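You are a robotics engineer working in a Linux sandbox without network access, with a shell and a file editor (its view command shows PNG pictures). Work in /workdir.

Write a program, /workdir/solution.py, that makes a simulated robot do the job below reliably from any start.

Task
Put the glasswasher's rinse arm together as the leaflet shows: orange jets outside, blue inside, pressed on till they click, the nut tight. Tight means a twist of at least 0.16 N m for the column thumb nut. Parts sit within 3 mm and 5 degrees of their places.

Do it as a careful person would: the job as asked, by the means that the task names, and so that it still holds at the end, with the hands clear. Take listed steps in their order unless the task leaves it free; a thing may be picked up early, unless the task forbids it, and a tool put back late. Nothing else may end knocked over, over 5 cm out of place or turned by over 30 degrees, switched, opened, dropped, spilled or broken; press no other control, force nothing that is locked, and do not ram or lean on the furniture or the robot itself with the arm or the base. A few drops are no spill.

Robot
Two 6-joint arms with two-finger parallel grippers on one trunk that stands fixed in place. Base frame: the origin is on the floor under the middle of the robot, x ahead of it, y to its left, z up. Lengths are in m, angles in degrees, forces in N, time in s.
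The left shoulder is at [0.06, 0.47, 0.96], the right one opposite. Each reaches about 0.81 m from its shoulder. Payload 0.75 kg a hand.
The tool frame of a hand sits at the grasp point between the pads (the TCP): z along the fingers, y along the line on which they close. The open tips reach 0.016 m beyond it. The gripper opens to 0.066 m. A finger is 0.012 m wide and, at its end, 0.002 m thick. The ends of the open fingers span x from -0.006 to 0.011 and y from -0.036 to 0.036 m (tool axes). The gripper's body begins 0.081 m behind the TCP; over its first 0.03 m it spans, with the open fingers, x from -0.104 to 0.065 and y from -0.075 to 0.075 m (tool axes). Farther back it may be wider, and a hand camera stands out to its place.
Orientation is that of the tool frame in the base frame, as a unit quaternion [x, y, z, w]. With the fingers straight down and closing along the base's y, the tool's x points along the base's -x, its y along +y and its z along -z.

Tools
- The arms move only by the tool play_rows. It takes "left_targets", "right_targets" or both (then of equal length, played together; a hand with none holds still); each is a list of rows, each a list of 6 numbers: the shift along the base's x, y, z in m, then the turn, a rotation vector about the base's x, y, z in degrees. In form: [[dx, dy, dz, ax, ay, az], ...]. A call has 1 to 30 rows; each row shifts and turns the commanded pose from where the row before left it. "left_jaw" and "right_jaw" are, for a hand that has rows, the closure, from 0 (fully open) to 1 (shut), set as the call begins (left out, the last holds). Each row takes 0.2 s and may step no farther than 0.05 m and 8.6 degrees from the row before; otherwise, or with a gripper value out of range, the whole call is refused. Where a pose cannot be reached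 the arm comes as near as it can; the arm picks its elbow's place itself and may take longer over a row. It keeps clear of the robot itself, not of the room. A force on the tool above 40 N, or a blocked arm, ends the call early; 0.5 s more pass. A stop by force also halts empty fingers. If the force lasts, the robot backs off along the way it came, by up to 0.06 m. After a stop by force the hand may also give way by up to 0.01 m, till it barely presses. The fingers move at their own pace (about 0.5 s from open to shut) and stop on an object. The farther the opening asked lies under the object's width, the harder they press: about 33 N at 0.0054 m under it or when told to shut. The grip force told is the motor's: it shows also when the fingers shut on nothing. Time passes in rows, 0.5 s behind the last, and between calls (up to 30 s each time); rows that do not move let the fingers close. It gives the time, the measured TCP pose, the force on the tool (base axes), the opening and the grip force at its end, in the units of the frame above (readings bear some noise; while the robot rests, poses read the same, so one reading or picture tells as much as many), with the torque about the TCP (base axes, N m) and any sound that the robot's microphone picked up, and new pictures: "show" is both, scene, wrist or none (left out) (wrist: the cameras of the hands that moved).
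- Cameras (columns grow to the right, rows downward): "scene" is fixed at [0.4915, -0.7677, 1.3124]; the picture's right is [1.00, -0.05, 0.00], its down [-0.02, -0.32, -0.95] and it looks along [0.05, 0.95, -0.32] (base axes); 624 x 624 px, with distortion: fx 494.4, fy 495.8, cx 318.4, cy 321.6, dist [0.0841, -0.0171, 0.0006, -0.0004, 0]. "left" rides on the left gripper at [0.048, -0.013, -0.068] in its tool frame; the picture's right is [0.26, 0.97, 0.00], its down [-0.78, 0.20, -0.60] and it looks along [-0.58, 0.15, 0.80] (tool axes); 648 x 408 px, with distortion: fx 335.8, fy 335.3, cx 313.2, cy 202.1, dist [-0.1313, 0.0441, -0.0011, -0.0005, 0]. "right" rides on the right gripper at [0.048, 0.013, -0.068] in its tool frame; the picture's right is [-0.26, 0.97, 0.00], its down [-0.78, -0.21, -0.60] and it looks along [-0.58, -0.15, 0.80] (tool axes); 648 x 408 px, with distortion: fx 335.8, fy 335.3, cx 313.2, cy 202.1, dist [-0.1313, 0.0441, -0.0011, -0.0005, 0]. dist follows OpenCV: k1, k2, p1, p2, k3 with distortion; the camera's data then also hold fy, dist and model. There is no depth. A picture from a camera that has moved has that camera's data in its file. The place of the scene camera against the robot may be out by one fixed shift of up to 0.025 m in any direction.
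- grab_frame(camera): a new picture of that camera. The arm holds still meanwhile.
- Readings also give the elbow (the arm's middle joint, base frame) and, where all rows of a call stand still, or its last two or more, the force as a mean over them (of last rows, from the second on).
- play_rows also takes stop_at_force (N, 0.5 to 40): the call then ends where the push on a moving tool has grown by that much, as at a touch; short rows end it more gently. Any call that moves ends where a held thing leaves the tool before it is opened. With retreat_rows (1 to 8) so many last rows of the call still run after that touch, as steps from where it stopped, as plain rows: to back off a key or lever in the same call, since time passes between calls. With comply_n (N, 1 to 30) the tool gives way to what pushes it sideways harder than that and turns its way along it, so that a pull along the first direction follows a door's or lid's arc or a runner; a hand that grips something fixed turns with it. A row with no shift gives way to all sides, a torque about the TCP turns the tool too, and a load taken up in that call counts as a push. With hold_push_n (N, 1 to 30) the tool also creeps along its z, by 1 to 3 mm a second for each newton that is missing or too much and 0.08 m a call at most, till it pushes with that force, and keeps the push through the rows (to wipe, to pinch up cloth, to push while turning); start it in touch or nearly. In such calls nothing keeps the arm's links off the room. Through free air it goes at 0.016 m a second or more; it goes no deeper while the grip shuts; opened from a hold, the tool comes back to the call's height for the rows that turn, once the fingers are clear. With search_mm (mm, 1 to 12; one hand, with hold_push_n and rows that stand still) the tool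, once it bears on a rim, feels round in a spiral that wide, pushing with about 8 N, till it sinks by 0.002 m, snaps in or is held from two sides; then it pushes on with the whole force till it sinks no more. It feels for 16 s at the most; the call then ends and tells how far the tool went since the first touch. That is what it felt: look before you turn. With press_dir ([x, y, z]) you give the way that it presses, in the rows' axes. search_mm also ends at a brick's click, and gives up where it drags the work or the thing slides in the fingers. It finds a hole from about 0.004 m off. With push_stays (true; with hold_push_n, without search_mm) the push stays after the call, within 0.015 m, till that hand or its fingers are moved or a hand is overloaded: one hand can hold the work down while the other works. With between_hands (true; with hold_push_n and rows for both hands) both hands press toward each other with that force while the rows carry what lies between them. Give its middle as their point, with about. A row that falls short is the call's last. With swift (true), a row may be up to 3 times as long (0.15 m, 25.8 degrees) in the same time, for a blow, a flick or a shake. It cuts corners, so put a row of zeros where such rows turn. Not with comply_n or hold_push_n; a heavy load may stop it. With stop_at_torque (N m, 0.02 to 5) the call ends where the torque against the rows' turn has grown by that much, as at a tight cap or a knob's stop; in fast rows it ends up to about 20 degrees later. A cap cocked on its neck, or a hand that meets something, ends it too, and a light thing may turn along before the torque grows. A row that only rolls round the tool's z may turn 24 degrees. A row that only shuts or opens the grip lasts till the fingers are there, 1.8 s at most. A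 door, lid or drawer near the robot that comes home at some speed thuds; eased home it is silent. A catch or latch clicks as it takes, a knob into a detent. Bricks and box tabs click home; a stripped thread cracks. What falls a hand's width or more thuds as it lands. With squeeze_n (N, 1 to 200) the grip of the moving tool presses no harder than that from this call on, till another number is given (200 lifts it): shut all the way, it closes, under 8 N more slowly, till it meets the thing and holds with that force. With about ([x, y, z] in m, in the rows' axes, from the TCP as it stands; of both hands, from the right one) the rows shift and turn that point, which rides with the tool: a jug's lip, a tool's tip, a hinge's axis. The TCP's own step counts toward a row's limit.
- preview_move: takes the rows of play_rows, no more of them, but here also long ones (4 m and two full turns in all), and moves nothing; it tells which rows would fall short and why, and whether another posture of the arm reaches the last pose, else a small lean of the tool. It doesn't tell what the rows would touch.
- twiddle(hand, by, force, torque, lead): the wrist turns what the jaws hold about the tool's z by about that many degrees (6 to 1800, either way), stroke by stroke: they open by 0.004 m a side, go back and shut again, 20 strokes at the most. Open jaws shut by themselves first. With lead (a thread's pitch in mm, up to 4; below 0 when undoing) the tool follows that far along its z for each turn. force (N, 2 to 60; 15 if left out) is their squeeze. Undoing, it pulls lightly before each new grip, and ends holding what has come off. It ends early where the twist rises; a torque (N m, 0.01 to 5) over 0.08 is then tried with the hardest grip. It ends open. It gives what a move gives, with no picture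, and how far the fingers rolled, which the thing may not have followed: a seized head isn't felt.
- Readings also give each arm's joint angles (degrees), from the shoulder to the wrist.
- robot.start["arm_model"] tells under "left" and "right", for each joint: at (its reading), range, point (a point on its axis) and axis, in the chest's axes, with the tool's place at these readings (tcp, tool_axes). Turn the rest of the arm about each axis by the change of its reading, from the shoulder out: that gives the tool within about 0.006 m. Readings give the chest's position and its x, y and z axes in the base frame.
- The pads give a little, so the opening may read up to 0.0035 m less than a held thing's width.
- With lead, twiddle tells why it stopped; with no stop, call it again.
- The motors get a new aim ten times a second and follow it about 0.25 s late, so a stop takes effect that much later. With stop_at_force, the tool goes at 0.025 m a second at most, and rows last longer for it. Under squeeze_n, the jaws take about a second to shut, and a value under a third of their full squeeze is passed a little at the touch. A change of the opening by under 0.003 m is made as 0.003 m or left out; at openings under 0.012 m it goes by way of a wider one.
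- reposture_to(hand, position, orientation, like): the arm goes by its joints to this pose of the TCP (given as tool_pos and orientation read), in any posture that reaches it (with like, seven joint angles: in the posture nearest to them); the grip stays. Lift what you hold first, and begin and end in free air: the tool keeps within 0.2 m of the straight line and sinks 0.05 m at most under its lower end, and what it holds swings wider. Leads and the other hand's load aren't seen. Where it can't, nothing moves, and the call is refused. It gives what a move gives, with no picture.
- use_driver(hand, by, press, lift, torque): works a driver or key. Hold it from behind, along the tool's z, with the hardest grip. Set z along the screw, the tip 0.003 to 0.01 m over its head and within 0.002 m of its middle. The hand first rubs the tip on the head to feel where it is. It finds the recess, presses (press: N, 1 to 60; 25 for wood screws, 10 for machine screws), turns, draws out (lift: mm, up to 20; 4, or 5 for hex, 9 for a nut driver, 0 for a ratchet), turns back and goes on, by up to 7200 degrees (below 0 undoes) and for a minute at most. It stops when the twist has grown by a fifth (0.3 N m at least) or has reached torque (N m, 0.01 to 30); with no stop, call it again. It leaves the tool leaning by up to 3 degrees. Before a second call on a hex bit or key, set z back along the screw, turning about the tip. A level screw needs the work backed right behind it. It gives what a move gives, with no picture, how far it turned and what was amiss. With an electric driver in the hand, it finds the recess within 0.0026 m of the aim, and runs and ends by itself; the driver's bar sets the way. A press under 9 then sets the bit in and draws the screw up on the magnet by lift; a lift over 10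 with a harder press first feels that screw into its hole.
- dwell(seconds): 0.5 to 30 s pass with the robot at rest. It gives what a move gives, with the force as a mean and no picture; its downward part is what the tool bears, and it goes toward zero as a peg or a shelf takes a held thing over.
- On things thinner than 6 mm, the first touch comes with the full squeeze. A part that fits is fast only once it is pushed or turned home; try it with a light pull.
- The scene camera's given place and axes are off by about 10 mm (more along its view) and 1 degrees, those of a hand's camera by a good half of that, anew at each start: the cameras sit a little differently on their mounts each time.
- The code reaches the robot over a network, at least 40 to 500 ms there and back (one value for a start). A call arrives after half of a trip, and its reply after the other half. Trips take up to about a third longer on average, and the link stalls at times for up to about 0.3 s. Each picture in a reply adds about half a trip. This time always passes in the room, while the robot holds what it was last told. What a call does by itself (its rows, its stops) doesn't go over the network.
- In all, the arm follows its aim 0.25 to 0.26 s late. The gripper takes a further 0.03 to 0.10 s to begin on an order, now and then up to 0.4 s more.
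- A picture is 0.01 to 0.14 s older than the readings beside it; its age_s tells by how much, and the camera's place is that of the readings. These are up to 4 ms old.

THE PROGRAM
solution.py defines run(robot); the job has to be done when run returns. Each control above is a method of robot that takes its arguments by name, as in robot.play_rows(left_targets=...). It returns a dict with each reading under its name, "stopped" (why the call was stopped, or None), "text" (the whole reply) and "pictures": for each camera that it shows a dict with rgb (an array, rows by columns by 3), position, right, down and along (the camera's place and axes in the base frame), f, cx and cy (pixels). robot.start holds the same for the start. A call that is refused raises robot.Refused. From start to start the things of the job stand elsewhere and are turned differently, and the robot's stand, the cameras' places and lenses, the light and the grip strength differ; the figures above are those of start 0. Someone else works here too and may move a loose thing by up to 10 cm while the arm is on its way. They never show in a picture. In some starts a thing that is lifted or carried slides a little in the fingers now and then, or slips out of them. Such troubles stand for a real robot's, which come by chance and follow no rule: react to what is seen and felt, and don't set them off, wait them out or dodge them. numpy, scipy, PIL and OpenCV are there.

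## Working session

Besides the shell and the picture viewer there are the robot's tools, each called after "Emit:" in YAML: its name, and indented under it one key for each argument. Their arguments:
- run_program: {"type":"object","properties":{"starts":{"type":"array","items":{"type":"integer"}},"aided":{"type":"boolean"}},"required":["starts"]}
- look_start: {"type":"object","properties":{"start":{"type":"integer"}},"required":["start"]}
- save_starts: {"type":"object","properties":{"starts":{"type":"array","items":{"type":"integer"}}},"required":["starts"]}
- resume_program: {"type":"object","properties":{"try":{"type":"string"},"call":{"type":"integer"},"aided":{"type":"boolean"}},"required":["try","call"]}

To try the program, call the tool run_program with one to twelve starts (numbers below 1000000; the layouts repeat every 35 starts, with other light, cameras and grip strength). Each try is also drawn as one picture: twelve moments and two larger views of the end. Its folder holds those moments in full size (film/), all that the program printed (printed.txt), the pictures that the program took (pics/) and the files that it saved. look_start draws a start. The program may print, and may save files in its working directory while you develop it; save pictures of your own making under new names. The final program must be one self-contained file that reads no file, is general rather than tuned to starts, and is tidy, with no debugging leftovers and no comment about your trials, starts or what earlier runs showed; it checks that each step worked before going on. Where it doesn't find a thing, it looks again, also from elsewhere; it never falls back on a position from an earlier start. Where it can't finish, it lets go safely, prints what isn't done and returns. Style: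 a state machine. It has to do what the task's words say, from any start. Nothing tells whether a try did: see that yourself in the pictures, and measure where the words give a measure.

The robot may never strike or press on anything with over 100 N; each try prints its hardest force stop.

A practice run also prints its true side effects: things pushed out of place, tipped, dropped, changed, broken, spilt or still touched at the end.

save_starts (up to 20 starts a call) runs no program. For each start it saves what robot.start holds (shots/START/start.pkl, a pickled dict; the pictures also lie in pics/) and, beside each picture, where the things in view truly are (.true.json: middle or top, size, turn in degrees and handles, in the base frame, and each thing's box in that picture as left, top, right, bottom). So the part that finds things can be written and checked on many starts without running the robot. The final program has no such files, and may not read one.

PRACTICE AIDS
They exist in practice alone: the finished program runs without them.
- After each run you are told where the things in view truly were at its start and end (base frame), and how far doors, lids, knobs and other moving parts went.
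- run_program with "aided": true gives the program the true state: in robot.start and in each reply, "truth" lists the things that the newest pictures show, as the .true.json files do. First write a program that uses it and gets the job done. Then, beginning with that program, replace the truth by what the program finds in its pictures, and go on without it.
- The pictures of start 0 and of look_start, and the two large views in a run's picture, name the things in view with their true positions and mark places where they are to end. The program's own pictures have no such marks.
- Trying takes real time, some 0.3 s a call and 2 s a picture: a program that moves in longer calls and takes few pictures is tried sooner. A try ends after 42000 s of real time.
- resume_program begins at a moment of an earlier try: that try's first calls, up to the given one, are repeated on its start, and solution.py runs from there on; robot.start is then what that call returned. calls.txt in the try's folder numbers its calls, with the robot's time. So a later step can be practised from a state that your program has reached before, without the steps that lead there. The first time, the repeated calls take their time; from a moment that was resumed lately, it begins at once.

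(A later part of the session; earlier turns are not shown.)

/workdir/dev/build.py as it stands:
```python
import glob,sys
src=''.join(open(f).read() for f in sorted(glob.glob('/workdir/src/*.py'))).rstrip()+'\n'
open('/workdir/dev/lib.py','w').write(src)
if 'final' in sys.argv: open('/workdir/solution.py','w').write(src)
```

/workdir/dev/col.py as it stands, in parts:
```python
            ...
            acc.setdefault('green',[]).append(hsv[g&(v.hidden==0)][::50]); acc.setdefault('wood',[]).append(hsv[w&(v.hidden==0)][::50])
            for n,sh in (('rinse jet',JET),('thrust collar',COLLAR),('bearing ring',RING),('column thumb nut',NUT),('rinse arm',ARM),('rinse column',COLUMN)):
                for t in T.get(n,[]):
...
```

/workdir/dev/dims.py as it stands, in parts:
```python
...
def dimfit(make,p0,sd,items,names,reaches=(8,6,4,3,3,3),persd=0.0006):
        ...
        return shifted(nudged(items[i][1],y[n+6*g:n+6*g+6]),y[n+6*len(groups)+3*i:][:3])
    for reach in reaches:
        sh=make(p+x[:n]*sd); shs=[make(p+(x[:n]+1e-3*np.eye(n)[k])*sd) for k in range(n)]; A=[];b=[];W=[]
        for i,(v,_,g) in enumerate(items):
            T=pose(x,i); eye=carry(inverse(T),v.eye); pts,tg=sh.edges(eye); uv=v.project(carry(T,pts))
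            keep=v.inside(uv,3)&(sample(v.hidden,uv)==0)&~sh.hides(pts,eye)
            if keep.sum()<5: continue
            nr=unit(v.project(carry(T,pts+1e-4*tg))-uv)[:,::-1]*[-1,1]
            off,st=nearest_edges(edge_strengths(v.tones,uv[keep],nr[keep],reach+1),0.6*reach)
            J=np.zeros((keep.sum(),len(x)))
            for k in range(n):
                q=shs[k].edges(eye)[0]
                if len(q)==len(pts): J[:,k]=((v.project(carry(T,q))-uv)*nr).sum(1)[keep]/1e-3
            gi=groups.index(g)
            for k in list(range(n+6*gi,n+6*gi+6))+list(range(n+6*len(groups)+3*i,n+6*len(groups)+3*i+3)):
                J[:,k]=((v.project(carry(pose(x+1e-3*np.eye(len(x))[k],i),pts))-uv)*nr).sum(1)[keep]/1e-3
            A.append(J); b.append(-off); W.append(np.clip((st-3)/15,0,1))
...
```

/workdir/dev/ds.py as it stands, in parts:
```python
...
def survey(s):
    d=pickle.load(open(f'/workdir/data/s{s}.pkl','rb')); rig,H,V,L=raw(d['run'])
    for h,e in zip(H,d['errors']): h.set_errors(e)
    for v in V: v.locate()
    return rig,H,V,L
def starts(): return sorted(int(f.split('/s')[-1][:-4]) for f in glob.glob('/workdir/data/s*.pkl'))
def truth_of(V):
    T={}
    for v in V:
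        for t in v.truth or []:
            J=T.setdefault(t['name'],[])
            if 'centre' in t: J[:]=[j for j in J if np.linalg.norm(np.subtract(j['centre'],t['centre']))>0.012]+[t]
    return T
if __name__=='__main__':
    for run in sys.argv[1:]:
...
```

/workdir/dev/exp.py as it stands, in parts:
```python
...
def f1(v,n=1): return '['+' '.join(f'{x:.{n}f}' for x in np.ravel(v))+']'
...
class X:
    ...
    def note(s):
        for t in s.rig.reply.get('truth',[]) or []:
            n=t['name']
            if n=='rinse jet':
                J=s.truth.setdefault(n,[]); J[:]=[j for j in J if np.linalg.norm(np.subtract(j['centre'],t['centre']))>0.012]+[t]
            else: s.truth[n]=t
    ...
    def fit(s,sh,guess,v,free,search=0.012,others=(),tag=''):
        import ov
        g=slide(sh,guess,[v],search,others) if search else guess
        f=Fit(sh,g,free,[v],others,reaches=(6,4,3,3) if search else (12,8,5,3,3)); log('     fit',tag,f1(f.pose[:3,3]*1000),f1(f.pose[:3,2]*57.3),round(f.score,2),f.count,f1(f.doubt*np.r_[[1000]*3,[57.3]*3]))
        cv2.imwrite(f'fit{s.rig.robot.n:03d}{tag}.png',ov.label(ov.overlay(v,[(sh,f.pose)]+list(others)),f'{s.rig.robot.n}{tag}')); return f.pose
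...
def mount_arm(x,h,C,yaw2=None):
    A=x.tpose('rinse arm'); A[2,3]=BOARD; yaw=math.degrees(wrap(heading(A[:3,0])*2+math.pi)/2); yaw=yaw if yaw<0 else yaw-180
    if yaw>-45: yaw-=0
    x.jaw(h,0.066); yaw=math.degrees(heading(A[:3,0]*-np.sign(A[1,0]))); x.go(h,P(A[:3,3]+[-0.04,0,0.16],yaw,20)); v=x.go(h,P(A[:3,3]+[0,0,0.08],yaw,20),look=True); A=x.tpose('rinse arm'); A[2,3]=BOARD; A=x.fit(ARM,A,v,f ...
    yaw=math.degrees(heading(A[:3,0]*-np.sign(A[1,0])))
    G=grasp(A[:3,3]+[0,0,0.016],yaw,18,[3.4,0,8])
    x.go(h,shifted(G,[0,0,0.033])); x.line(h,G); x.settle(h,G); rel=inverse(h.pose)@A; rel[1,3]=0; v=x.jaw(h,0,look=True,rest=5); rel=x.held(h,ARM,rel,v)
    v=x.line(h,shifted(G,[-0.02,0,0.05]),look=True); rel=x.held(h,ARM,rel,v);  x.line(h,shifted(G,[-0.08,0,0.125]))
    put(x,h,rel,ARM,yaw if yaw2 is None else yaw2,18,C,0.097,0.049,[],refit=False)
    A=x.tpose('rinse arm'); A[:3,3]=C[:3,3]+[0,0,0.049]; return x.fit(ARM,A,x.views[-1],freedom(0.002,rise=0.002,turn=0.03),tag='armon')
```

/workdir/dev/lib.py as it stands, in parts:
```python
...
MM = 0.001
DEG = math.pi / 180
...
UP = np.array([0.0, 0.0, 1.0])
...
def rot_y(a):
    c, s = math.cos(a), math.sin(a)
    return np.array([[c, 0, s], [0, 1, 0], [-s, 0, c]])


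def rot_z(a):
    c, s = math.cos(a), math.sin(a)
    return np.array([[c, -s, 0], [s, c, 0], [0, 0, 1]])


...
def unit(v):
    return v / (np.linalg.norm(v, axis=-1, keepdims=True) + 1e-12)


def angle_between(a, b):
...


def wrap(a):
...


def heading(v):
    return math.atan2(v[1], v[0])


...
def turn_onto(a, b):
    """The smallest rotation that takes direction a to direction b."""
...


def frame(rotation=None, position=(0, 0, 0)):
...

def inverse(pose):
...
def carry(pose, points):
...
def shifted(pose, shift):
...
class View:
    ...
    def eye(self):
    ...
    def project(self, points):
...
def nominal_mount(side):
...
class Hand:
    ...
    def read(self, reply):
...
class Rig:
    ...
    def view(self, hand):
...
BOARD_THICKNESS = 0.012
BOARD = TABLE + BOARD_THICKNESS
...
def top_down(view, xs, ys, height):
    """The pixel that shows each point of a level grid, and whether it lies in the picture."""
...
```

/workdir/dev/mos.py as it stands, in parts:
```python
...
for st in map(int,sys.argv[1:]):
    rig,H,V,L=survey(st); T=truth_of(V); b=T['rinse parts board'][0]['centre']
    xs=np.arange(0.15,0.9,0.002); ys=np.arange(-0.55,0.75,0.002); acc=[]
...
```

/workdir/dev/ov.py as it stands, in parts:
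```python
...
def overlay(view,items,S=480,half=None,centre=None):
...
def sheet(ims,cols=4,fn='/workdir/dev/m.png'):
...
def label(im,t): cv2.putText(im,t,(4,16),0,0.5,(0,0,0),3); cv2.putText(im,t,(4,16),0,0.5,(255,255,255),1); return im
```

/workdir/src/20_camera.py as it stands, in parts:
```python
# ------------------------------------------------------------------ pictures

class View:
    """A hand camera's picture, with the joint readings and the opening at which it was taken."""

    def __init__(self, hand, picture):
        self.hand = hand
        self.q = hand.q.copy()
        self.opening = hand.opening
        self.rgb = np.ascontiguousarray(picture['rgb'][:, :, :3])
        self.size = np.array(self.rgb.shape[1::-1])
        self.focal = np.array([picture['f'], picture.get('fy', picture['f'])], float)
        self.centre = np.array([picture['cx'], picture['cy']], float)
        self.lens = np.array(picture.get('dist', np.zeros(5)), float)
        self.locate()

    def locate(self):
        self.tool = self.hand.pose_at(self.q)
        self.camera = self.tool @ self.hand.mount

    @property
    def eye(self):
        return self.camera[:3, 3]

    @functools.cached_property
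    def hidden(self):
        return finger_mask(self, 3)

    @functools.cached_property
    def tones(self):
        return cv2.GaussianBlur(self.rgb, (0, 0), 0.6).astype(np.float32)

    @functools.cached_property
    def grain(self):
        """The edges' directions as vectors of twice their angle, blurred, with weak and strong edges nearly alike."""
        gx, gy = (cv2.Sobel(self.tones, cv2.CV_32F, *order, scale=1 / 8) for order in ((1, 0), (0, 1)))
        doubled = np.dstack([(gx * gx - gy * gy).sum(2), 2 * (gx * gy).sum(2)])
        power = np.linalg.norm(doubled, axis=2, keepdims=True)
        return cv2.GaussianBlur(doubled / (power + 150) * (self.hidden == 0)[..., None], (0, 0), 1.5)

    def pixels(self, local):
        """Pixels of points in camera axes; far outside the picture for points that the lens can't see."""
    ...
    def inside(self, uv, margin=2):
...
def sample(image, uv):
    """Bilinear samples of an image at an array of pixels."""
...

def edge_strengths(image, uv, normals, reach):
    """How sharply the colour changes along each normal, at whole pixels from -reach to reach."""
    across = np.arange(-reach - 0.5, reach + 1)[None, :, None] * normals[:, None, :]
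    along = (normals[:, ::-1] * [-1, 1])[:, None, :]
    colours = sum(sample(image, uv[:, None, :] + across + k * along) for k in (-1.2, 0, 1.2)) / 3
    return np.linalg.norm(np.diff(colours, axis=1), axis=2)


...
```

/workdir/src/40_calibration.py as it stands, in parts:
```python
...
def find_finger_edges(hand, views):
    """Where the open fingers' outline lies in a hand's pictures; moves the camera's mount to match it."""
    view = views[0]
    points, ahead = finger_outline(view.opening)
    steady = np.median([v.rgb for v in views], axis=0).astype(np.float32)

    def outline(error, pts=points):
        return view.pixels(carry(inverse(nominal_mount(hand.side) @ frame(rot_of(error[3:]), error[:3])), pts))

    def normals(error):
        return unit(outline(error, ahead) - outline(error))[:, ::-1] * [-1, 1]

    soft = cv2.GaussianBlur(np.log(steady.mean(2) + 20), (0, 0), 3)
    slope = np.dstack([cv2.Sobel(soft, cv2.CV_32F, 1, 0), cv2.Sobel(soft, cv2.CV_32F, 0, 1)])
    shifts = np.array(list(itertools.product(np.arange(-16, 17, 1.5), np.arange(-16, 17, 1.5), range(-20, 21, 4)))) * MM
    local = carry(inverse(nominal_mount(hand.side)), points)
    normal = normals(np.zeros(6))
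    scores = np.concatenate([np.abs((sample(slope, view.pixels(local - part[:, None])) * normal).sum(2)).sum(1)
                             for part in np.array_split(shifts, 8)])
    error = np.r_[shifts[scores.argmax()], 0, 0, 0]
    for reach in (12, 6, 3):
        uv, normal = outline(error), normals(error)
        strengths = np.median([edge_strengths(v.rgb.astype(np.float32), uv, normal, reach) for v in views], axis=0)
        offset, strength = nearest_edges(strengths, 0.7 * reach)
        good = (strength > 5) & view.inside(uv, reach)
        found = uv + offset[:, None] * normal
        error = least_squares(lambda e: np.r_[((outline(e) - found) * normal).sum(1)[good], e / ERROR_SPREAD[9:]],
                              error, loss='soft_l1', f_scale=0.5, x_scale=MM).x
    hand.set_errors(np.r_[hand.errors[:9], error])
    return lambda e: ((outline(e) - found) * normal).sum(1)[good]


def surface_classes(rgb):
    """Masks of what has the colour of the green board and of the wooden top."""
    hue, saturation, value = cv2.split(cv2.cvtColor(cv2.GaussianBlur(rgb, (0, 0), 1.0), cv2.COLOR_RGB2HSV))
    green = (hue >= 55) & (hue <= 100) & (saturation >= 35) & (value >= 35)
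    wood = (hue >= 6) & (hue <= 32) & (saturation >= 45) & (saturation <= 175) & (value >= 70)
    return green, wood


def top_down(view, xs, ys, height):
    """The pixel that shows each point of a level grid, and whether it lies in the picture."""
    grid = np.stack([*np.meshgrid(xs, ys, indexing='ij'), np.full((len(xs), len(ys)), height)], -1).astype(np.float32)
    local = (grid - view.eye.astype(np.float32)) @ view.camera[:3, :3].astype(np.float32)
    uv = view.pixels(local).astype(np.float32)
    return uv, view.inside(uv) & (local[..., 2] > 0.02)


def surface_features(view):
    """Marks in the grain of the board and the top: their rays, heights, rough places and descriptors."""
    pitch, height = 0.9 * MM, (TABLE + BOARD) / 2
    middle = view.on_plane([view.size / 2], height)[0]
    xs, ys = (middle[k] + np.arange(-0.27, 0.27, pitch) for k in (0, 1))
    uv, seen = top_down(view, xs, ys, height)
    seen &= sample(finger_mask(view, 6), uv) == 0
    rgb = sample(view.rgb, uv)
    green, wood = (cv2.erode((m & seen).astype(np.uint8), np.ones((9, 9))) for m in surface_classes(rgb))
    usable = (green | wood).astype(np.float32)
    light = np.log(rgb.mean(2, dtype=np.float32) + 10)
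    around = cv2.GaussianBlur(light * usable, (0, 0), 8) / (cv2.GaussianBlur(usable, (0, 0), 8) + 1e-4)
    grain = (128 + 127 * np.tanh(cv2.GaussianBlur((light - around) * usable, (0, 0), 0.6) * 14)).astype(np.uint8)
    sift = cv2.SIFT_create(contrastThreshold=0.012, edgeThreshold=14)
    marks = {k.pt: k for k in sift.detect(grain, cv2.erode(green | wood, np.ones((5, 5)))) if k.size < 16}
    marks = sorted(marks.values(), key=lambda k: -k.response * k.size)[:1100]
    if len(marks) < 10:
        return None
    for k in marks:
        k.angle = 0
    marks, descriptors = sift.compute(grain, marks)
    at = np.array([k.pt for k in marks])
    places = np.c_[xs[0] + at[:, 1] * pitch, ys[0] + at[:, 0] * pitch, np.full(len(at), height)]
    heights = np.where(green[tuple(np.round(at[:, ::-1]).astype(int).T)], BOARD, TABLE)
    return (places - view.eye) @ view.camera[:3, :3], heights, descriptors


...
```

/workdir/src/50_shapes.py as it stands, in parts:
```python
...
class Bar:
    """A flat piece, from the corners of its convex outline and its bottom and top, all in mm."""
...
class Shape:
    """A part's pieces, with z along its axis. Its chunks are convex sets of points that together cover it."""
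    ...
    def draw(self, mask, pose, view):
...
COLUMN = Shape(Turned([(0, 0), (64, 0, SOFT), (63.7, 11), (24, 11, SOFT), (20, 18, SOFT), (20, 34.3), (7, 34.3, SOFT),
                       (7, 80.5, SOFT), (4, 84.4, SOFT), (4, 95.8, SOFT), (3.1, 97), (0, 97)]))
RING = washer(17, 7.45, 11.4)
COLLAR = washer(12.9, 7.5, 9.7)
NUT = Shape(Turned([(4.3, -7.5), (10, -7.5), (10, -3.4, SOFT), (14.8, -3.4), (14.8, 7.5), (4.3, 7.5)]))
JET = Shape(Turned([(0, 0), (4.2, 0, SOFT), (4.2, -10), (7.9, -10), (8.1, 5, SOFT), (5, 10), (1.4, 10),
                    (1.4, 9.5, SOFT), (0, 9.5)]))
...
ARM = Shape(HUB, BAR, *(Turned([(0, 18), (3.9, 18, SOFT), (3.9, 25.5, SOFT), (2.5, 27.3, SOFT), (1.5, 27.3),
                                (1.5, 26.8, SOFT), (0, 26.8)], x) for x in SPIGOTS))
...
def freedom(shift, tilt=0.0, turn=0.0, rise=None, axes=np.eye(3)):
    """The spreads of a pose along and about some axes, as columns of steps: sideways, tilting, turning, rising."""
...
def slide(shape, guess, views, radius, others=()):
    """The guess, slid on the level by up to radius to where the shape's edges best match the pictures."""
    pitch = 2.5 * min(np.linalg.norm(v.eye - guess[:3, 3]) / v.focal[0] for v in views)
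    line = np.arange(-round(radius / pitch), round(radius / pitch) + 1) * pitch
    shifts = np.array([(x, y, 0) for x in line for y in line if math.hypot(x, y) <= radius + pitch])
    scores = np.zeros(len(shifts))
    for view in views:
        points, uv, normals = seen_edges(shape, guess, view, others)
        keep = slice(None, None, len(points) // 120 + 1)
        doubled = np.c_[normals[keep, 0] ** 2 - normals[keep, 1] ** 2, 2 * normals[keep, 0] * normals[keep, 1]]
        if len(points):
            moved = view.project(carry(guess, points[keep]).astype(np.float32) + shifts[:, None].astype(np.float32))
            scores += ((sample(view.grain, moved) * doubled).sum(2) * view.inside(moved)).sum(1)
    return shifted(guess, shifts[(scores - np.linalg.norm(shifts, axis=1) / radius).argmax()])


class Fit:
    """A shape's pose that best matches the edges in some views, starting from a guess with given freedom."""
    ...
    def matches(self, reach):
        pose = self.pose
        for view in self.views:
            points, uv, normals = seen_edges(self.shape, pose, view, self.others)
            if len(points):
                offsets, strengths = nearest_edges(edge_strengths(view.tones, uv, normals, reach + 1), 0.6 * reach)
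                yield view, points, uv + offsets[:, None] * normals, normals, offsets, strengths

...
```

View /workdir/dev/m.png

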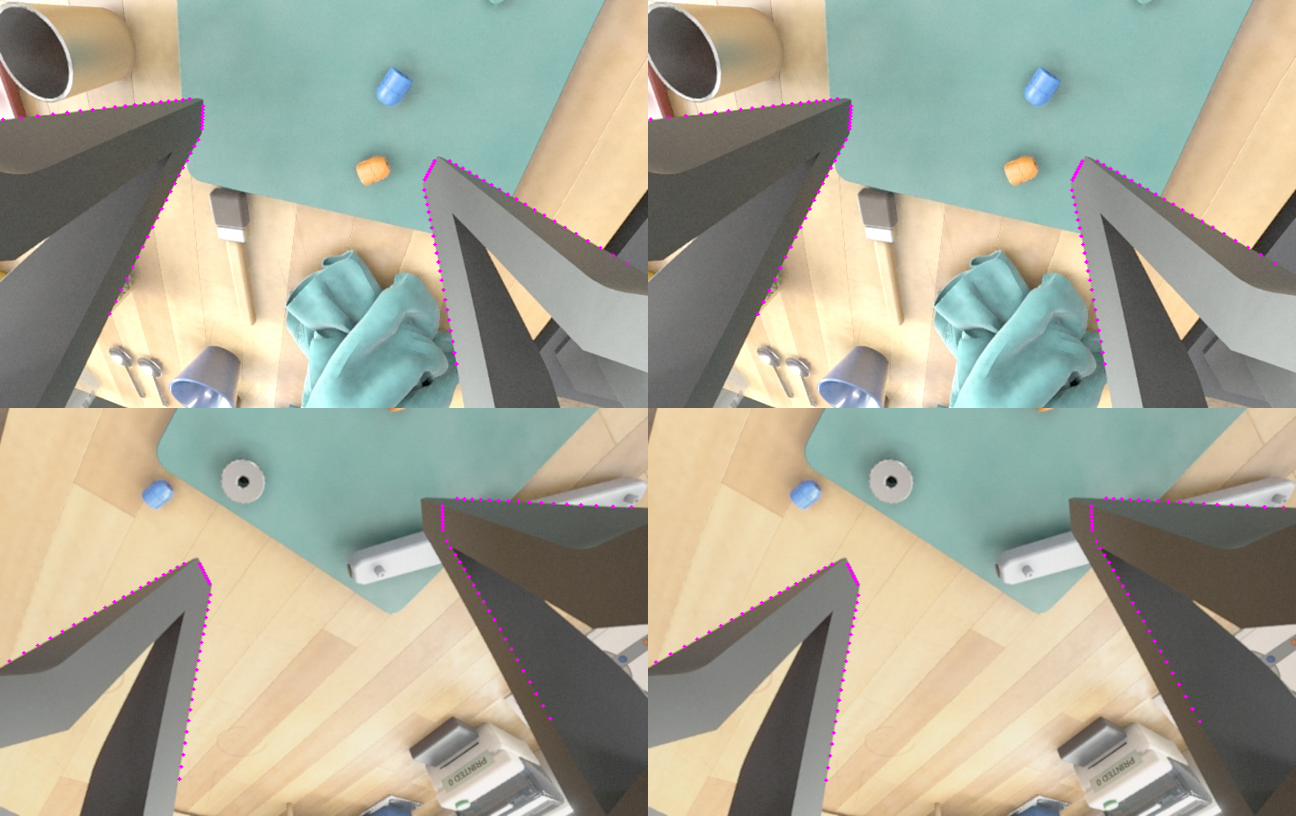

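```bash
cd /workdir && python - <<'E'
s=open('src/40_calibration.py').read()
old=s[s.index("    steady = np.median([v.rgb"):s.index("    def outline(error")]
s=s.replace(old,"\n")
old=s[s.index("    def normals(error):"):s.index("    error = np.r_[shifts[scores")]
new='''    def normals(error):
        uv = outline(error)
        across = unit(outline(error, ahead) - uv)[:, ::-1] * [-1, 1]
        outward = uv.reshape(2, -1, 2) - uv.reshape(2, -1, 2).mean(1, keepdims=True)
        return across * np.sign((across * outward.reshape(-1, 2)).sum(1))[:, None]

    bare = np.mean([np.isin(v.colours, (GREEN, WOOD)) * v.rgb.max(2) for v in views], axis=0, dtype=np.float32)
    bare = cv2.GaussianBlur(np.minimum(bare, 100), (0, 0), 4)
    slope = np.dstack([cv2.Sobel(bare, cv2.CV_32F, 1, 0), cv2.Sobel(bare, cv2.CV_32F, 0, 1)])
    shifts = np.array(list(itertools.product(np.arange(-18, 19, 1.5), np.arange(-18, 19, 1.5), range(-27, 28, 3)))) * MM
    local = carry(inverse(nominal_mount(hand.side)), points)
    normal = normals(np.zeros(6))
    scores = np.concatenate([(sample(slope, view.pixels(local - part[:, None])) * normal).sum((1, 2))
                             for part in np.array_split(shifts, 16)])
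'''
s=s.replace(old,new)
a=s.index('def surface_classes'); b=s.index('def top_down')
s=s[:a]+s[b:]
s=s.replace("""    green, wood = (cv2.erode((m & seen).astype(np.uint8), np.ones((9, 9))) for m in surface_classes(rgb))
""","""    colours = colours_of(rgb)
    green, wood = (cv2.erode(((colours == c) & seen).astype(np.uint8), np.ones((9, 9))) for c in (GREEN, WOOD))
""")
open('src/40_calibration.py','w').write(s)
s=open('src/20_camera.py').read()
s=s.replace('''# ------------------------------------------------------------------ pictures

''','''# ------------------------------------------------------------------ pictures

OTHER, GREEN, WOOD, PALE, BLUE, ORANGE, RED = range(7)


def colours_of(rgb):
    """The colour of each pixel. Orange is what is clearly more saturated than the wooden top."""
    hue, saturation, value = cv2.split(cv2.cvtColor(cv2.GaussianBlur(rgb, (0, 0), 1.0), cv2.COLOR_RGB2HSV))
    warm = (hue >= 6) & (hue <= 32) & (saturation >= 45) & (value >= 70)
    limit = np.clip(np.median(saturation[warm]) + 40, 135, 165) if warm.any() else 150
    tests = [(hue >= 55) & (hue <= 99) & (saturation >= 35) & (value >= 35),
             warm & (saturation <= limit),
             (saturation < 45) & (value >= 60),
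             (hue >= 100) & (hue <= 125) & (saturation >= 70) & (value >= 40),
             warm & (hue >= 8),
             ((hue <= 7) | (hue >= 170)) & (saturation >= 90) & (value >= 40)]
    return np.select(tests, [GREEN, WOOD, PALE, BLUE, ORANGE, RED], OTHER).astype(np.uint8)


''')
s=s.replace('''    @functools.cached_property
    def tones(self):
        return cv2.GaussianBlur(self.rgb, (0, 0), 0.6).astype(np.float32)
''','''    @functools.cached_property
    def colours(self):
        return colours_of(self.rgb)

    @functools.cached_property
    def tones(self):
        return cv2.GaussianBlur(self.rgb.astype(np.int16) * 16, (0, 0), 0.6)
''')
s=s.replace("scale=1 / 8) for order","scale=1 / 128) for order")
s=s.replace("return cv2.GaussianBlur(doubled / (power + 150) * (self.hidden == 0)[..., None], (0, 0), 1.5)",
 "doubled *= (self.hidden == 0)[..., None] * 1000 / (power + 150)\n        return cv2.GaussianBlur(doubled, (0, 0), 1.5).astype(np.int16)")
s=s.replace('''def edge_strengths(image, uv, normals, reach):''','''def edge_strengths(view, uv, normals, reach):''')
s=s.replace("colours = sum(sample(image, uv[:, None, :] + across + k * along) for k in (-1.2, 0, 1.2)) / 3","colours = sum(sample(view.tones, uv[:, None, :] + across + k * along) for k in (-1.2, 0, 1.2)) / 48")
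open('src/20_camera.py','w').write(s)
s=open('src/40_calibration.py').read()
s=s.replace("edge_strengths(v.rgb.astype(np.float32), uv","edge_strengths(v, uv")
open('src/40_calibration.py','w').write(s)
s=open('src/50_shapes.py').read()
s=s.replace("edge_strengths(view.tones, uv","edge_strengths(view, uv").replace("* view.inside(moved)).sum(1)","* view.inside(moved)).sum(1) / 1000")
open('src/50_shapes.py','w').write(s)
E
sed -i 's/edge_strengths(v.tones,/edge_strengths(v,/' dev/dims.py; python dev/build.py; cat > dev/cal3.py <<'E'
from ds import *
for st in starts():
    rig,H,V,L=survey(st); o=[]
    for h in H:
        e0=h.errors[9:].copy(); m=find_finger_edges(h,[v for v in V if v.hand is h]); r=m(h.errors[9:])
        o.append(f"{f1(h.errors[9:]*np.r_[[1000]*3,[57.3]*3])} n{len(r)} rms{np.sqrt(np.mean(r**2)):.2f} d{np.abs(h.errors[9:12]-e0[:3]).max()*1000:.1f}")
    print(st,*o)
E
python dev/cal3.py
```

```text
3 [2.1 2.5 -8.2 0.1 0.5 0.7] n95 rms0.06 d0.2 [-3.0 1.9 -3.7 -0.3 -0.5 -0.5] n95 rms0.06 d0.2
5 [4.8 3.5 8.1 0.0 0.3 -0.4] n89 rms0.08 d0.2 [-0.9 -2.2 2.6 0.4 -0.1 -0.4] n94 rms0.08 d0.4
8 [0.1 2.2 1.6 -0.7 -0.7 0.2] n93 rms0.06 d0.4 [-0.5 6.2 -2.3 -0.1 0.3 0.8] n96 rms0.07 d8.1
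11 [-1.7 0.1 -0.6 0.1 0.1 -0.2] n94 rms0.07 d0.2 [-0.9 4.5 -13.0 0.5 0.3 0.1] n96 rms0.06 d0.6
15 [-4.4 -8.5 5.1 0.0 0.6 0.0] n90 rms0.06 d0.1 [1.7 -0.6 6.5 -1.2 -0.1 -0.3] n90 rms0.07 d0.3
21 [0.3 5.3 10.0 -0.2 0.5 0.2] n88 rms0.10 d0.2 [1.9 -4.1 -14.2 -0.1 -0.2 -0.5] n96 rms0.05 d0.2
27 [4.8 -3.6 2.0 -0.2 0.1 -0.1] n91 rms0.05 d0.4 [2.2 -3.6 -10.9 -0.4 0.3 -0.0] n96 rms0.06 d0.5
32 [-7.8 -4.7 -4.6 -0.1 -0.0 0.4] n96 rms0.05 d0.2 [1.6 -7.7 3.7 0.1 0.0 -0.2] n91 rms0.08 d0.4
35 [0.2 -0.9 -3.7 -0.1 0.2 0.2] n95 rms0.06 d0.3 [-0.4 -0.8 1.9 -0.3 0.4 0.2] n93 rms0.06 d0.3
38 [0.6 -1.2 -1.2 0.1 0.3 0.2] n94 rms0.06 d0.3 [-2.1 -2.9 -4.1 -0.6 -0.3 0.2] n95 rms0.07 d0.3
46 [5.1 1.2 0.1 0.2 -0.2 -0.0] n92 rms0.09 d0.5 [2.5 -0.8 11.0 0.2 -0.0 0.1] n87 rms0.08 d0.2
47 [-0.2 -2.7 -5.8 0.5 0.9 0.8] n95 rms0.07 d0.3 [3.1 -2.8 -1.8 0.3 -0.3 -0.7] n96 rms0.06 d0.2
54 [-2.5 -3.8 -7.2 0.0 0.3 0.8] n96 rms0.05 d0.2 [-2.9 3.9 3.0 -0.0 -0.4 0.4] n93 rms0.08 d0.2
61 [-2.5 -4.4 -6.7 0.4 0.2 0.4] n96 rms0.06 d0.3 [-3.0 5.3 4.8 0.1 0.1 -0.7] n91 rms0.09 d0.4
64 [6.4 0.8 -1.8 -0.6 0.4 0.3] n92 rms0.07 d0.3 [0.1 2.6 -2.7 -0.3 0.3 -0.9] n96 rms0.07 d0.4
69 [-2.2 3.4 4.8 -0.3 0.3 0.4] n92 rms0.10 d0.1 [1.8 -0.8 -9.7 -0.2 0.4 0.0] n96 rms0.06 d0.5
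71 [4.8 -3.2 -1.8 0.1 0.5 -0.1] n92 rms0.06 d0.4 [-5.5 6.4 12.0 -0.2 -0.1 0.3] n87 rms0.13 d0.5
73 [-4.4 4.7 -8.2 0.2 0.5 0.2] n96 rms0.08 d0.1 [1.2 -2.7 -10.4 0.1 0.3 -0.1] n96 rms0.05 d0.6
108 [2.4 1.5 1.2 0.5 -0.0 0.2] n93 rms0.06 d0.4 [0.9 2.1 1.2 0.8 -0.1 -0.0] n94 rms0.06 d0.4
143 [0.5 -13.8 -5.1 0.2 -0.1 -0.9] n93 rms0.09 d0.5 [-3.3 2.3 -5.7 -0.4 -0.1 -0.3] n96 rms0.09 d0.4
178 [-1.0 1.9 9.6 -0.0 -0.4 -0.1] n89 rms0.08 d0.4 [3.3 -1.2 -10.2 -0.6 -0.4 -0.0] n96 rms0.05 d0.2
```

```bash
cd /workdir && rm data/s8.pkl && python dev/ds.py runs/017_start8 && python - <<'E'
s=open('/workdir/src/50_shapes.py').read()
s=s.replace('''    """The guess, slid on the level by up to radius to where the shape's edges best match the pictures."""''','''    """The guess, slid on the level by up to radius to where its edges best match the pictures, and how well."""''')
s=s.replace("    scores = np.zeros(len(shifts))\n","    scores, count = np.zeros(len(shifts)), 1\n")
s=s.replace("        if len(points):\n            moved","        count += len(doubled)\n        if len(points):\n            moved")
s=s.replace("    return shifted(guess, shifts[(scores - np.linalg.norm(shifts, axis=1) / radius).argmax()])",
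"    best = (scores - np.linalg.norm(shifts, axis=1) / radius).argmax()\n    return shifted(guess, shifts[best]), scores[best] / count ** 0.7")
open('/workdir/src/50_shapes.py','w').write(s)
E
sed -i 's/g=slide(sh,guess,\[v\],search,others) if search/g=slide(sh,guess,[v],search,others)[0] if search/' dev/exp.py
cat > src/60_finding.py <<'E'
# ------------------------------------------------------------------ finding things

CELL = 2 * MM
XS, YS = np.arange(0.1, 0.96, CELL), np.arange(-0.6, 0.76, CELL)
BOARD_SIZE = np.array([0.58, 0.255])
BOARD_SHAPE = Shape(Bar([(-290, -127.5), (290, -127.5), (290, 127.5), (-290, 127.5)], -0.5, 0))
PEGS = np.array([[-0.125, -0.068, 0], [0.125, -0.068, 0]])


def cells_of(points):
    """Row and column of the level grid under each point."""
    return (np.clip(np.round((points[..., 0] - XS[0]) / CELL), 0, len(XS) - 1).astype(int),
            np.clip(np.round((points[..., 1] - YS[0]) / CELL), 0, len(YS) - 1).astype(int))


def covered(view, things, margin=2):
    """Mask of the pixels that the fingers or these things (shape, pose) take up."""
    mask = np.zeros_like(view.hidden)
    for shape, pose in things:
        if (pose[:3, 3] - view.eye) @ view.camera[:3, 2] > 0:
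            shape.draw(mask, pose, view)
    return view.hidden | cv2.dilate(mask, np.ones((2 * margin + 1,) * 2))


def evidence(views, colour, height, others=(), stride=1):
    """Per cell of the level grid, from -1 to 1, how surely the views show this colour there."""
    xs, ys = XS[::stride], YS[::stride]
    votes, looks = np.zeros((2, len(xs), len(ys)), np.float32)
    for view in views:
        uv, seen = top_down(view, xs, ys, height)
        steep = 1 / (1 + ((xs[:, None] - view.eye[0]) ** 2 + (ys - view.eye[1]) ** 2) / (view.eye[2] - height) ** 2)
        weight = steep * (seen & (steep > 0.12) & (sample(covered(view, others), uv) == 0))
        votes += weight * (2 * sample((view.colours == colour).astype(np.float32), uv) - 1)
        looks += weight
    return votes / (looks + 0.05)


def standing_out(shown, size, margin, angles=(0.0,), stride=1, count=5):
    """Where a patch of this size (a diameter, or length and width) most stands out: score, place and angle."""
    reach = round((np.max(size) / 2 + margin) * 1.1 / (CELL * stride))
    x, y = np.mgrid[-reach:reach + 1, -reach:reach + 1] * CELL * stride
    scores = []
    for a in angles:
        along, across = x * math.cos(a) + y * math.sin(a), y * math.cos(a) - x * math.sin(a)
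        beyond = np.hypot(x, y) - size / 2 if np.isscalar(size) else \
            np.maximum(np.abs(along) - size[0] / 2, np.abs(across) - size[1] / 2)
        inner, outer = beyond <= 0, (beyond > 0) & (beyond < margin)
        scores.append(cv2.filter2D(shown, -1, (inner / inner.sum() - outer / outer.sum()).astype(np.float32) / 2))
    best = np.max(scores, 0)
    rows, columns = np.nonzero((best == cv2.dilate(best, np.ones((9, 9)))) & (best > 0.1))
    peaks = sorted(zip(best[rows, columns], rows, columns), reverse=True)[:count]
    return [(score, np.array([XS[i * stride], YS[j * stride], BOARD]), angles[np.argmax([s[i, j] for s in scores])])
            for score, i, j in peaks]


def best_views(views, shape, pose, count):
    """The views that show most of a thing, from near."""
    def worth(view):
        uv = view.project(carry(pose, shape.skin[::7]))
        shown = np.mean(view.inside(uv) & (sample(view.hidden, uv) == 0))
        return shown ** 2 / np.linalg.norm(view.eye - pose[:3, 3])
    ranked = sorted(views, key=worth, reverse=True)[:count]
    return [view for view in ranked if worth(view) > 0.35 * worth(ranked[0]) > 0]


class Board:
    """The green board on the top: the ground that the parts lie on."""

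    def __init__(self, pose):
        self.pose = pose

    @classmethod
    def find(cls, views):
        shown = evidence(views, GREEN, BOARD, stride=3)
        for score, place, angle in standing_out(shown, BOARD_SIZE, 0.03, np.radians(np.arange(-130, -49, 2.5)), 3, 1):
            if score > 0.5:
                guess = frame(rot_z(angle), place)
                return cls(Fit(BOARD_SHAPE, guess, freedom(0.005, turn=0.03, rise=0), views, reaches=(10, 6, 4)).pose)
        return None

    def beyond(self, points):
        """How far outside the board's edge the points lie; below zero on it."""
        return (np.abs(carry(inverse(self.pose), points)[..., :2]) - BOARD_SIZE / 2).max(-1)

    def rest(self, shape, pose, eye=None):
        """The pose, moved up or down (or along the line of sight) till the shape rests on the board or the top."""
        way = UP if eye is None else (eye - pose[:3, 3]) / max(eye[2] - pose[2, 3], 0.03)
        for _ in range(3):
            skin = carry(pose, shape.skin)
            ground = BOARD - np.clip((self.beyond(skin) + 2 * MM) / (3 * MM), 0, 1) * BOARD_THICKNESS
            pose = shifted(pose, way * (ground - skin[:, 2]).max())
        return pose


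def colour_match(shape, colour, pose, views, others=()):
    """The share of the shape's picture that has the colour, less that share in a halo round it."""
    counts = np.zeros((2, 2))
    for view in views:
        body = shape.draw(np.zeros_like(view.hidden), pose, view)
        halo = cv2.dilate(body, np.ones((11, 11))) - cv2.dilate(body, np.ones((3, 3)))
        free = covered(view, others) == 0
        for row, mask in zip(counts, (body, halo)):
            shown = view.colours[(mask > 0) & free]
            row += np.sum(shown == colour), len(shown) + 1
    return counts[0, 0] / max(counts[0, 1], 1) - counts[1, 0] / max(counts[1, 1], 1)


def lying(tilt, toward):
    return rot_z(toward) @ rot_y(tilt)


def tilt_of(pose):
    return angle_between(pose[:3, 2], UP)


def rested_fit(shape, guess, views, board, others):
    """Fits a thing that lies on the ground, preferring to have it flat, unless the pictures show it leaning."""
    free = Fit(shape, guess, freedom(4 * MM, 12 * DEG, 12 * DEG, 3 * MM), views, others, (8, 5, 4, 3))
    if shape in (ARM, COLUMN):
        axes = turn_onto(free.pose[:3, 2], UP) @ free.pose[:3, :3]
    else:
        axes = lying(round(tilt_of(free.pose) / (90 * DEG)) * 90 * DEG, heading(free.pose[:3, 2]))
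    guess = board.rest(shape, frame(axes, free.pose[:3, 3]), views[0].eye)
    flat = Fit(shape, guess, freedom(3 * MM, 0, 8 * DEG, 1.5 * MM), views, others, (5, 3, 3))
    guess = board.rest(shape, free.pose, views[0].eye)
    leaning = Fit(shape, guess, freedom(3 * MM, 5 * DEG, 5 * DEG, 2 * MM), views, others, (4, 3, 3))
    at_edge = np.ptp(np.sign(board.beyond(carry(leaning.pose, 1.15 * shape.skin)))) > 0
    leaning.score -= 0.04 if at_edge else 0.15
    return max(flat, leaning, key=lambda fit: fit.score)


def recognise(shape, colour, place, angle, views, board, others):
    """The best fit of a shape near a place, out of all the ways it may lie."""
    if shape in (ARM, COLUMN):
        ways, radius = [rot_z(angle)], 10 * MM
    else:
        tilts = (30, 60, 90) if shape in (RING, COLLAR) else (30, 60, 90, 120, 150)
        ways = [lying(t * DEG, a * DEG) for t in tilts for a in range(0, 360, 30)] + [lying(0, 0), lying(math.pi, 0)]
        radius = 8 * MM
    views = best_views(views, shape, frame(ways[0], place), 4)
    if not views:
        return None
    guesses = [slide(shape, board.rest(shape, frame(way, place)), views[:3], radius, others) for way in ways]
    fits = [rested_fit(shape, guess, views, board, others) for guess, _ in sorted(guesses, key=lambda g: -g[1])[:5]]
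    for fit in fits:
        fit.match = colour_match(shape, colour, fit.pose, views, others)
    return max(fits, key=lambda fit: fit.score + 0.5 * fit.match)


# How each kind of part stands out from above: size of its patch, margin round it, height, angles to try, stride.
PATCHES = {COLUMN: (0.124, 0.02, 0.922, (0.0,), 2), ARM: ((0.28, 0.028), 0.014, 0.926, np.radians(range(0, 180, 4)), 2),
           RING: (0.032, 0.012, 0.918, (0.0,), 1), NUT: (0.028, 0.012, 0.918, (0.0,), 1),
           COLLAR: (0.026, 0.012, 0.915, (0.0,), 1), JET: (0.019, 0.012, 0.915, (0.0,), 1)}
LOOK_ALIKE = {RING: NUT, NUT: RING}


def search(shape, colour, views, board, others=(), wanted=1):
    """Fits of the things of this shape and colour that the views show on or near the board, the likeliest first."""
    size, margin, height, angles, stride = PATCHES[shape]
    found = []
    shown = evidence(views, colour, height, others, stride)
    peaks = [p for p in standing_out(shown, size, margin, angles, stride, 20) if board.beyond(p[1]) < 0.2]
    for standing, place, angle in peaks[:wanted + 3]:
        if sum(fit.score > 0.55 for fit in found) >= wanted:
            break
        fit = recognise(shape, colour, place, angle, views, board, others)
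        if fit is None or fit.score < 0.3 or fit.match < 0.1 or \
                any(np.linalg.norm(f.pose[:3, 3] - fit.pose[:3, 3]) < 0.012 for f in found):
            continue
        rival = shape in LOOK_ALIKE and recognise(LOOK_ALIKE[shape], colour, place, angle, views, board, others)
        if not rival or rival.score < fit.score:
            fit.standing = standing
            found.append(fit)
    return sorted(found, key=lambda fit: -fit.score - 0.5 * fit.match)[:wanted]


E
python dev/build.py; cat > dev/tfind.py <<'E'
from ds import *
KINDS=[('rinse column',COLUMN,PALE,1),('rinse arm',ARM,PALE,1),('bearing ring',RING,PALE,1),('column thumb nut',NUT,PALE,1),('thrust collar',COLLAR,RED,1),('rinse jet',JET,BLUE,2),('rinse jet',JET,ORANGE,2)]
def find_all(V,T=None,quiet=False):
    t0=time.time(); board=Board.find(V); others=[]; out=[]; o=[]
    if T: o.append('board'+f1((board.pose[:2,3]-T['rinse parts board'][0]['centre'][:2])*1000,0))
    for name,sh,col,n in KINDS:
        fs=search(sh,col,V,board,[x for x in others if col==PALE],n)
        if len(fs)<n: o.append(f'MISSING {name} {col}')
        for f in fs:
            others.append((sh,f.pose)); out.append((name,sh,col,f))
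            if T:
                c=carry(f.pose,[0,0,(sh.low+sh.high)/2]); t=min(T[name],key=lambda t:np.linalg.norm(c-t['centre'])); e=(c-t['centre'])*1000
                tl=tilt_of(f.pose)/DEG; dt=tl-t['tilt']
                if sh in(RING,COLLAR): dt=min(tl,180-tl)-min(t['tilt'],180-t['tilt'])
                dy=wrap(heading(f.pose[:3,2])-(t['yaw']-90)*DEG)/DEG if sh is JET and 45<t['tilt']<135 else wrap(2*(heading(f.pose[:3,0])-t['yaw']*DEG))/2/DEG if sh is ARM else 0
                bad=np.linalg.norm(e)>8 or abs(dt)>10 or abs(dy)>20
                o.append(f"{'!!' if bad else ''}{name.split()[-1]} {np.linalg.norm(e):.0f}/{dt:.0f}/{dy:.0f} s{f.score*100:.0f} m{f.match*100:.0f}"+(f" t{t['tilt']}" if t['tilt']%90 else ''))
    if not quiet: print(f'{time.time()-t0:.0f}s',' | '.join(o),flush=True)
    return board,out
if __name__=='__main__':
    for st in map(int,sys.argv[1:]) if sys.argv[1:] else starts():
        rig,H,V,L=survey(st); print(st,end=' '); board,out=find_all(V,truth_of(V))
        if len(sys.argv)==2: sheet([label(overlay(f.views[0],[(sh,f.pose)],S=380),n) for n,sh,col,f in out],5)
E
python dev/tfind.py 35
```

```text
runs/017_start8 (1.345876985315109, 732) 14.1
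35 15s board[-2 -3] | column 3/0/0 s75 m91 | arm 3/-1/-1 s82 m78 t1 | ring 3/0/0 s95 m92 | nut 4/0/0 s75 m75 | collar 3/2/0 s81 m92 t47 | jet 3/0/18 s84 m99 | !!jet 4/0/116 s80 m97 | !!jet 3/0/46 s88 m76 | !!jet 5/0/90 s83 m78
```

View /workdir/dev/m.png

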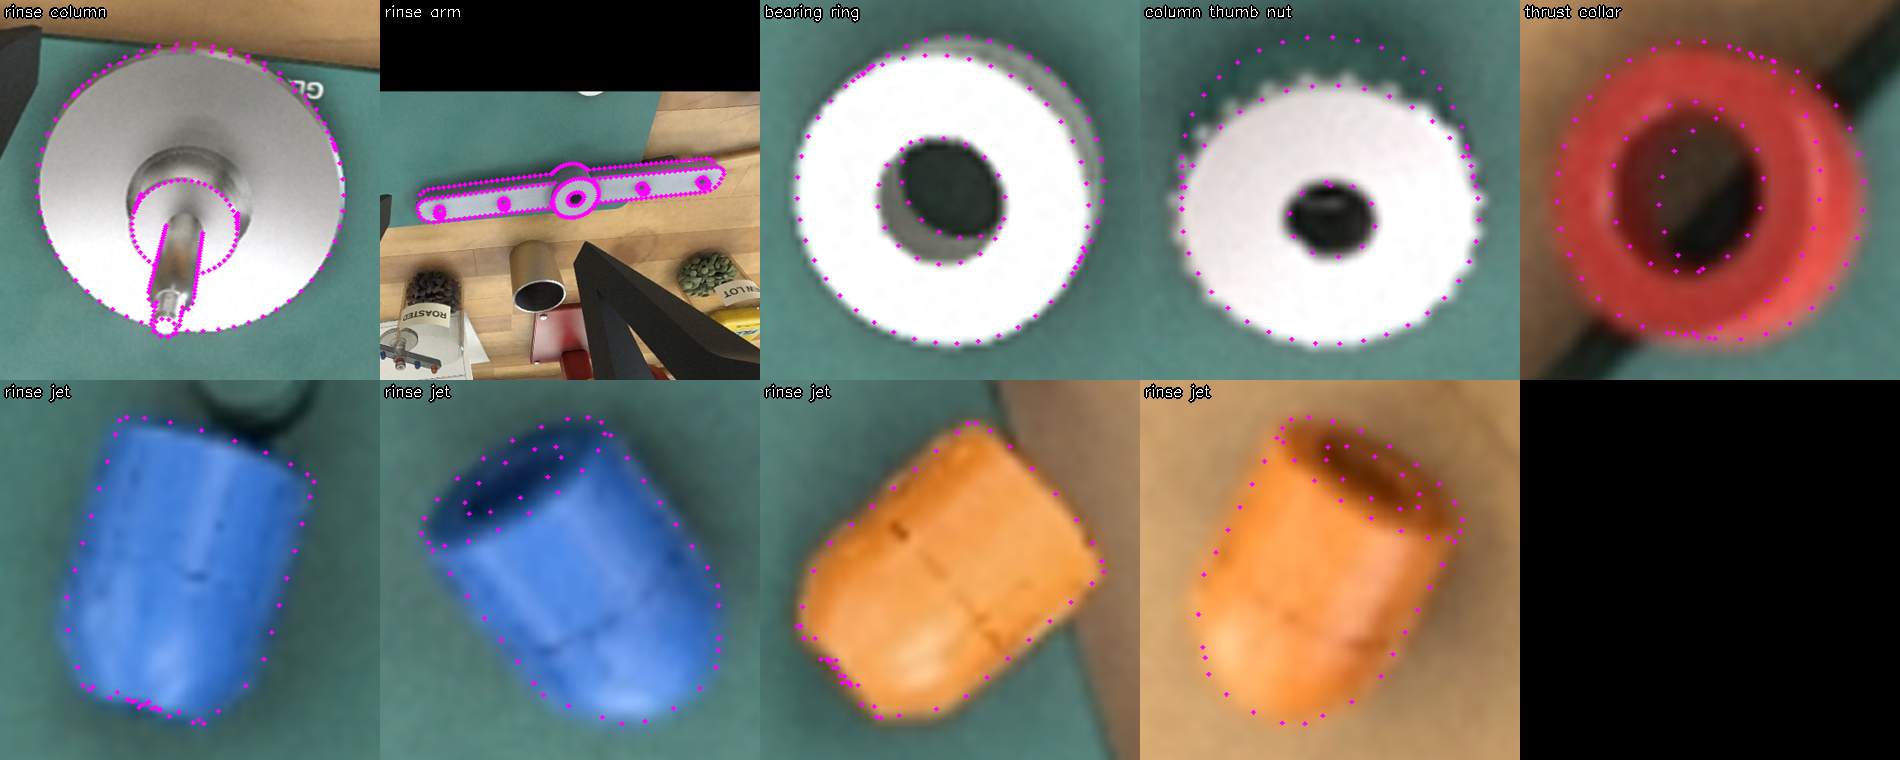

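```bash
cd /workdir && python - <<'E'
s=open('dev/tfind.py').read()
s=s.replace("dy=wrap(heading(f.pose[:3,2])-(t['yaw']-90)*DEG)/DEG if sh is JET and 45<t['tilt']<135 else wrap","dy=wrap")
s=s.replace("/{dt:.0f}/{dy:.0f} s{f.score*100:.0f} m{f.match*100:.0f}\"","/{dt:.0f} s{f.score*100:.0f}\"+(f' m{f.match*100:.0f}' if f.match<.5 else '')")
s=s.replace("        if len(sys.argv)==2:","        pickle.dump((board.pose,[(n,col,f.pose) for n,sh,col,f in out]),open(f'/workdir/data/found{st}.pk','wb')); cv2.imwrite(f'/workdir/data/jets{st}.png',np.hstack([label(overlay(f.views[0],[(sh,f.pose)],S=120),str(st)) for n,sh,col,f in out if sh is JET]))\n        if len(sys.argv)==2:")
open('dev/tfind.py','w').write(s)
E
(python dev/tfind.py 3 5 8 11 15 21 27 32 35 38 46 > /tmp/a.txt &  python dev/tfind.py 47 54 61 64 69 71 73 108 143 178 > /tmp/b.txt; wait); cat /tmp/a.txt /tmp/b.txt; python -c "
import sys; sys.path.insert(0,'dev')
from ov import *
ims=[cv2.imread(f) for f in sorted(glob.glob('data/jets*.png'))]; ims=[np.pad(i,((0,0),(0,480-i.shape[1]),(0,0))) for i in ims]; sheet(ims,4)"
```

```text
3 15s board[2 -1] | column 2/0 s77 | arm 1/0 s77 | ring 2/0 s93 | nut 1/0 s80 m49 | collar 1/0 s88 | jet 2/0 s81 | jet 1/0 s84 | jet 1/0 s85 m46 | jet 2/0 s85 m42
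5 21s board[-6 -1] | column 6/0 s73 m34 | arm 6/0 s76 | ring 7/0 s92 | nut 6/0 s79 | collar 6/0 s92 | jet 7/0 s83 | jet 5/0 s86 | jet 5/0 s86 m49 | jet 7/0 s82 m49
8 16s board[-1 8] | column 7/0 s71 | !!arm 12/1 s76 t6 | ring 7/0 s90 | !!nut 9/0 s75 | !!collar 11/0 s91 | !!jet 10/0 s80 | !!jet 9/0 s86 | !!jet 10/0 s85 | !!jet 9/0 s84
11 17s board[4 2] | column 5/0 s71 | arm 5/0 s80 | ring 4/0 s89 | nut 6/0 s72 | collar 4/0 s90 | jet 5/0 s89 | jet 6/0 s89 | jet 5/0 s80 | jet 4/0 s84 m29
15 21s board[3 1] | column 4/0 s77 | arm 4/0 s79 | ring 3/-1 s90 t31 | nut 4/0 s86 | collar 3/0 s90 | jet 3/0 s88 | jet 4/0 s83 | jet 3/0 s84 | jet 4/0 s88
21 19s board[-5 2] | column 5/0 s76 | arm 5/0 s79 | ring 5/0 s89 | nut 4/0 s78 | collar 5/0 s88 | jet 4/0 s85 | jet 5/0 s78 | jet 6/-0 s89 | jet 4/0 s86
27 16s board[-2 -2] | column 3/0 s68 | arm 3/0 s81 | ring 2/0 s94 | nut 4/0 s77 | collar 4/0 s89 | jet 2/0 s86 | jet 3/0 s81 | jet 3/0 s85 | jet 4/0 s75 m46
32 19s board[3 -1] | column 5/-4 s47 t10 | arm 4/0 s77 | ring 4/-1 s87 t32 | nut 4/0 s73 | collar 4/0 s91 | jet 5/0 s81 | jet 3/0 s78 | jet 4/0 s84 | jet 3/0 s82
35 17s board[-2 -3] | column 3/0 s75 | arm 3/-1 s82 t1 | ring 3/0 s95 | nut 4/0 s75 | collar 3/2 s81 t47 | jet 3/0 s84 | jet 4/0 s80 | jet 3/0 s88 | jet 5/0 s83
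38 21s board[0 -1] | column 1/0 s72 | arm 1/0 s78 | ring 1/0 s92 | nut 1/0 s83 | collar 1/0 s87 | jet 2/0 s85 | jet 1/0 s78 | jet 1/0 s86 | jet 2/0 s80
46 18s board[3 2] | column 5/0 s73 | arm 5/0 s80 | ring 4/0 s90 | nut 6/0 s72 | collar 3/0 s91 | jet 4/0 s89 | jet 7/0 s86 | jet 6/0 s81 | jet 2/0 s82 m38
47 19s board[7 -0] | column 7/0 s76 | arm 7/0 s79 | ring 6/0 s88 | nut 8/-1 s80 t29 | collar 6/1 s80 t36 | jet 6/0 s81 | jet 8/0 s78 | jet 6/0 s86 m42 | jet 8/0 s80 m41
54 19s board[6 -5] | column 7/0 s81 | !!arm 8/0 s81 | !!ring 8/0 s93 | nut 6/0 s78 | collar 6/0 s88 | !!jet 8/0 s80 | jet 7/0 s76 | jet 6/0 s85 | !!jet 9/0 s87 m38
61 20s board[5 -6] | !!column 8/0 s74 m14 | !!arm 10/0 s79 | !!ring 10/0 s93 | !!nut 647/-90 s39 m32 | collar 8/0 s92 | jet 6/0 s84 | !!jet 9/0 s82 | !!jet 284/0 s52 m38 | !!jet 132/0 s48 m35
64 20s board[-1 -1] | column 1/0 s75 | arm 1/0 s78 | ring 1/0 s93 | nut 1/0 s78 | collar 1/1 s80 t45 | jet 1/0 s82 | jet 2/0 s76 | jet 2/0 s84 | jet 1/0 s82
69 17s board[-2 4] | column 4/0 s71 | arm 5/0 s79 | ring 3/0 s93 | nut 4/0 s80 | collar 3/1 s86 t50 | jet 5/0 s79 | jet 4/0 s80 | jet 5/0 s88 | jet 4/0 s88 m45
71 18s board[2 7] | column 6/0 s79 | !!arm 9/0 s80 | !!ring 9/-1 s91 t37 | nut 8/0 s76 | collar 7/0 s94 | jet 7/0 s82 | jet 8/0 s78 | !!jet 9/0 s92 | jet 7/0 s88
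73 21s board[1 -1] | column 1/0 s76 | arm 1/0 s77 | ring 2/0 s90 | nut 1/0 s83 | collar 1/0 s91 | jet 1/0 s77 | jet 2/0 s83 | jet 1/0 s85 | jet 2/0 s85 m40
108 21s board[2 -1] | column 2/0 s65 | arm 2/0 s82 | ring 3/0 s86 | nut 1/0 s82 | collar 1/0 s89 | jet 2/0 s81 | jet 2/0 s82 | !!jet 254/0 s46 | !!jet 268/0 s51 m38
143 22s board[1 -0] | column 1/0 s75 | arm 1/0 s79 | ring 2/0 s93 | nut 1/0 s76 | collar 0/0 s91 | jet 2/0 s76 | jet 1/0 s82 | jet 0/0 s84 | jet 2/0 s82
178 21s board[1 -0] | column 2/0 s74 | arm 2/0 s77 | ring 3/0 s94 | nut 1/0 s79 | collar 1/0 s81 | jet 1/0 s83 | jet 2/0 s74 | jet 3/0 s87 m48 | jet 1/0 s85 m47
```

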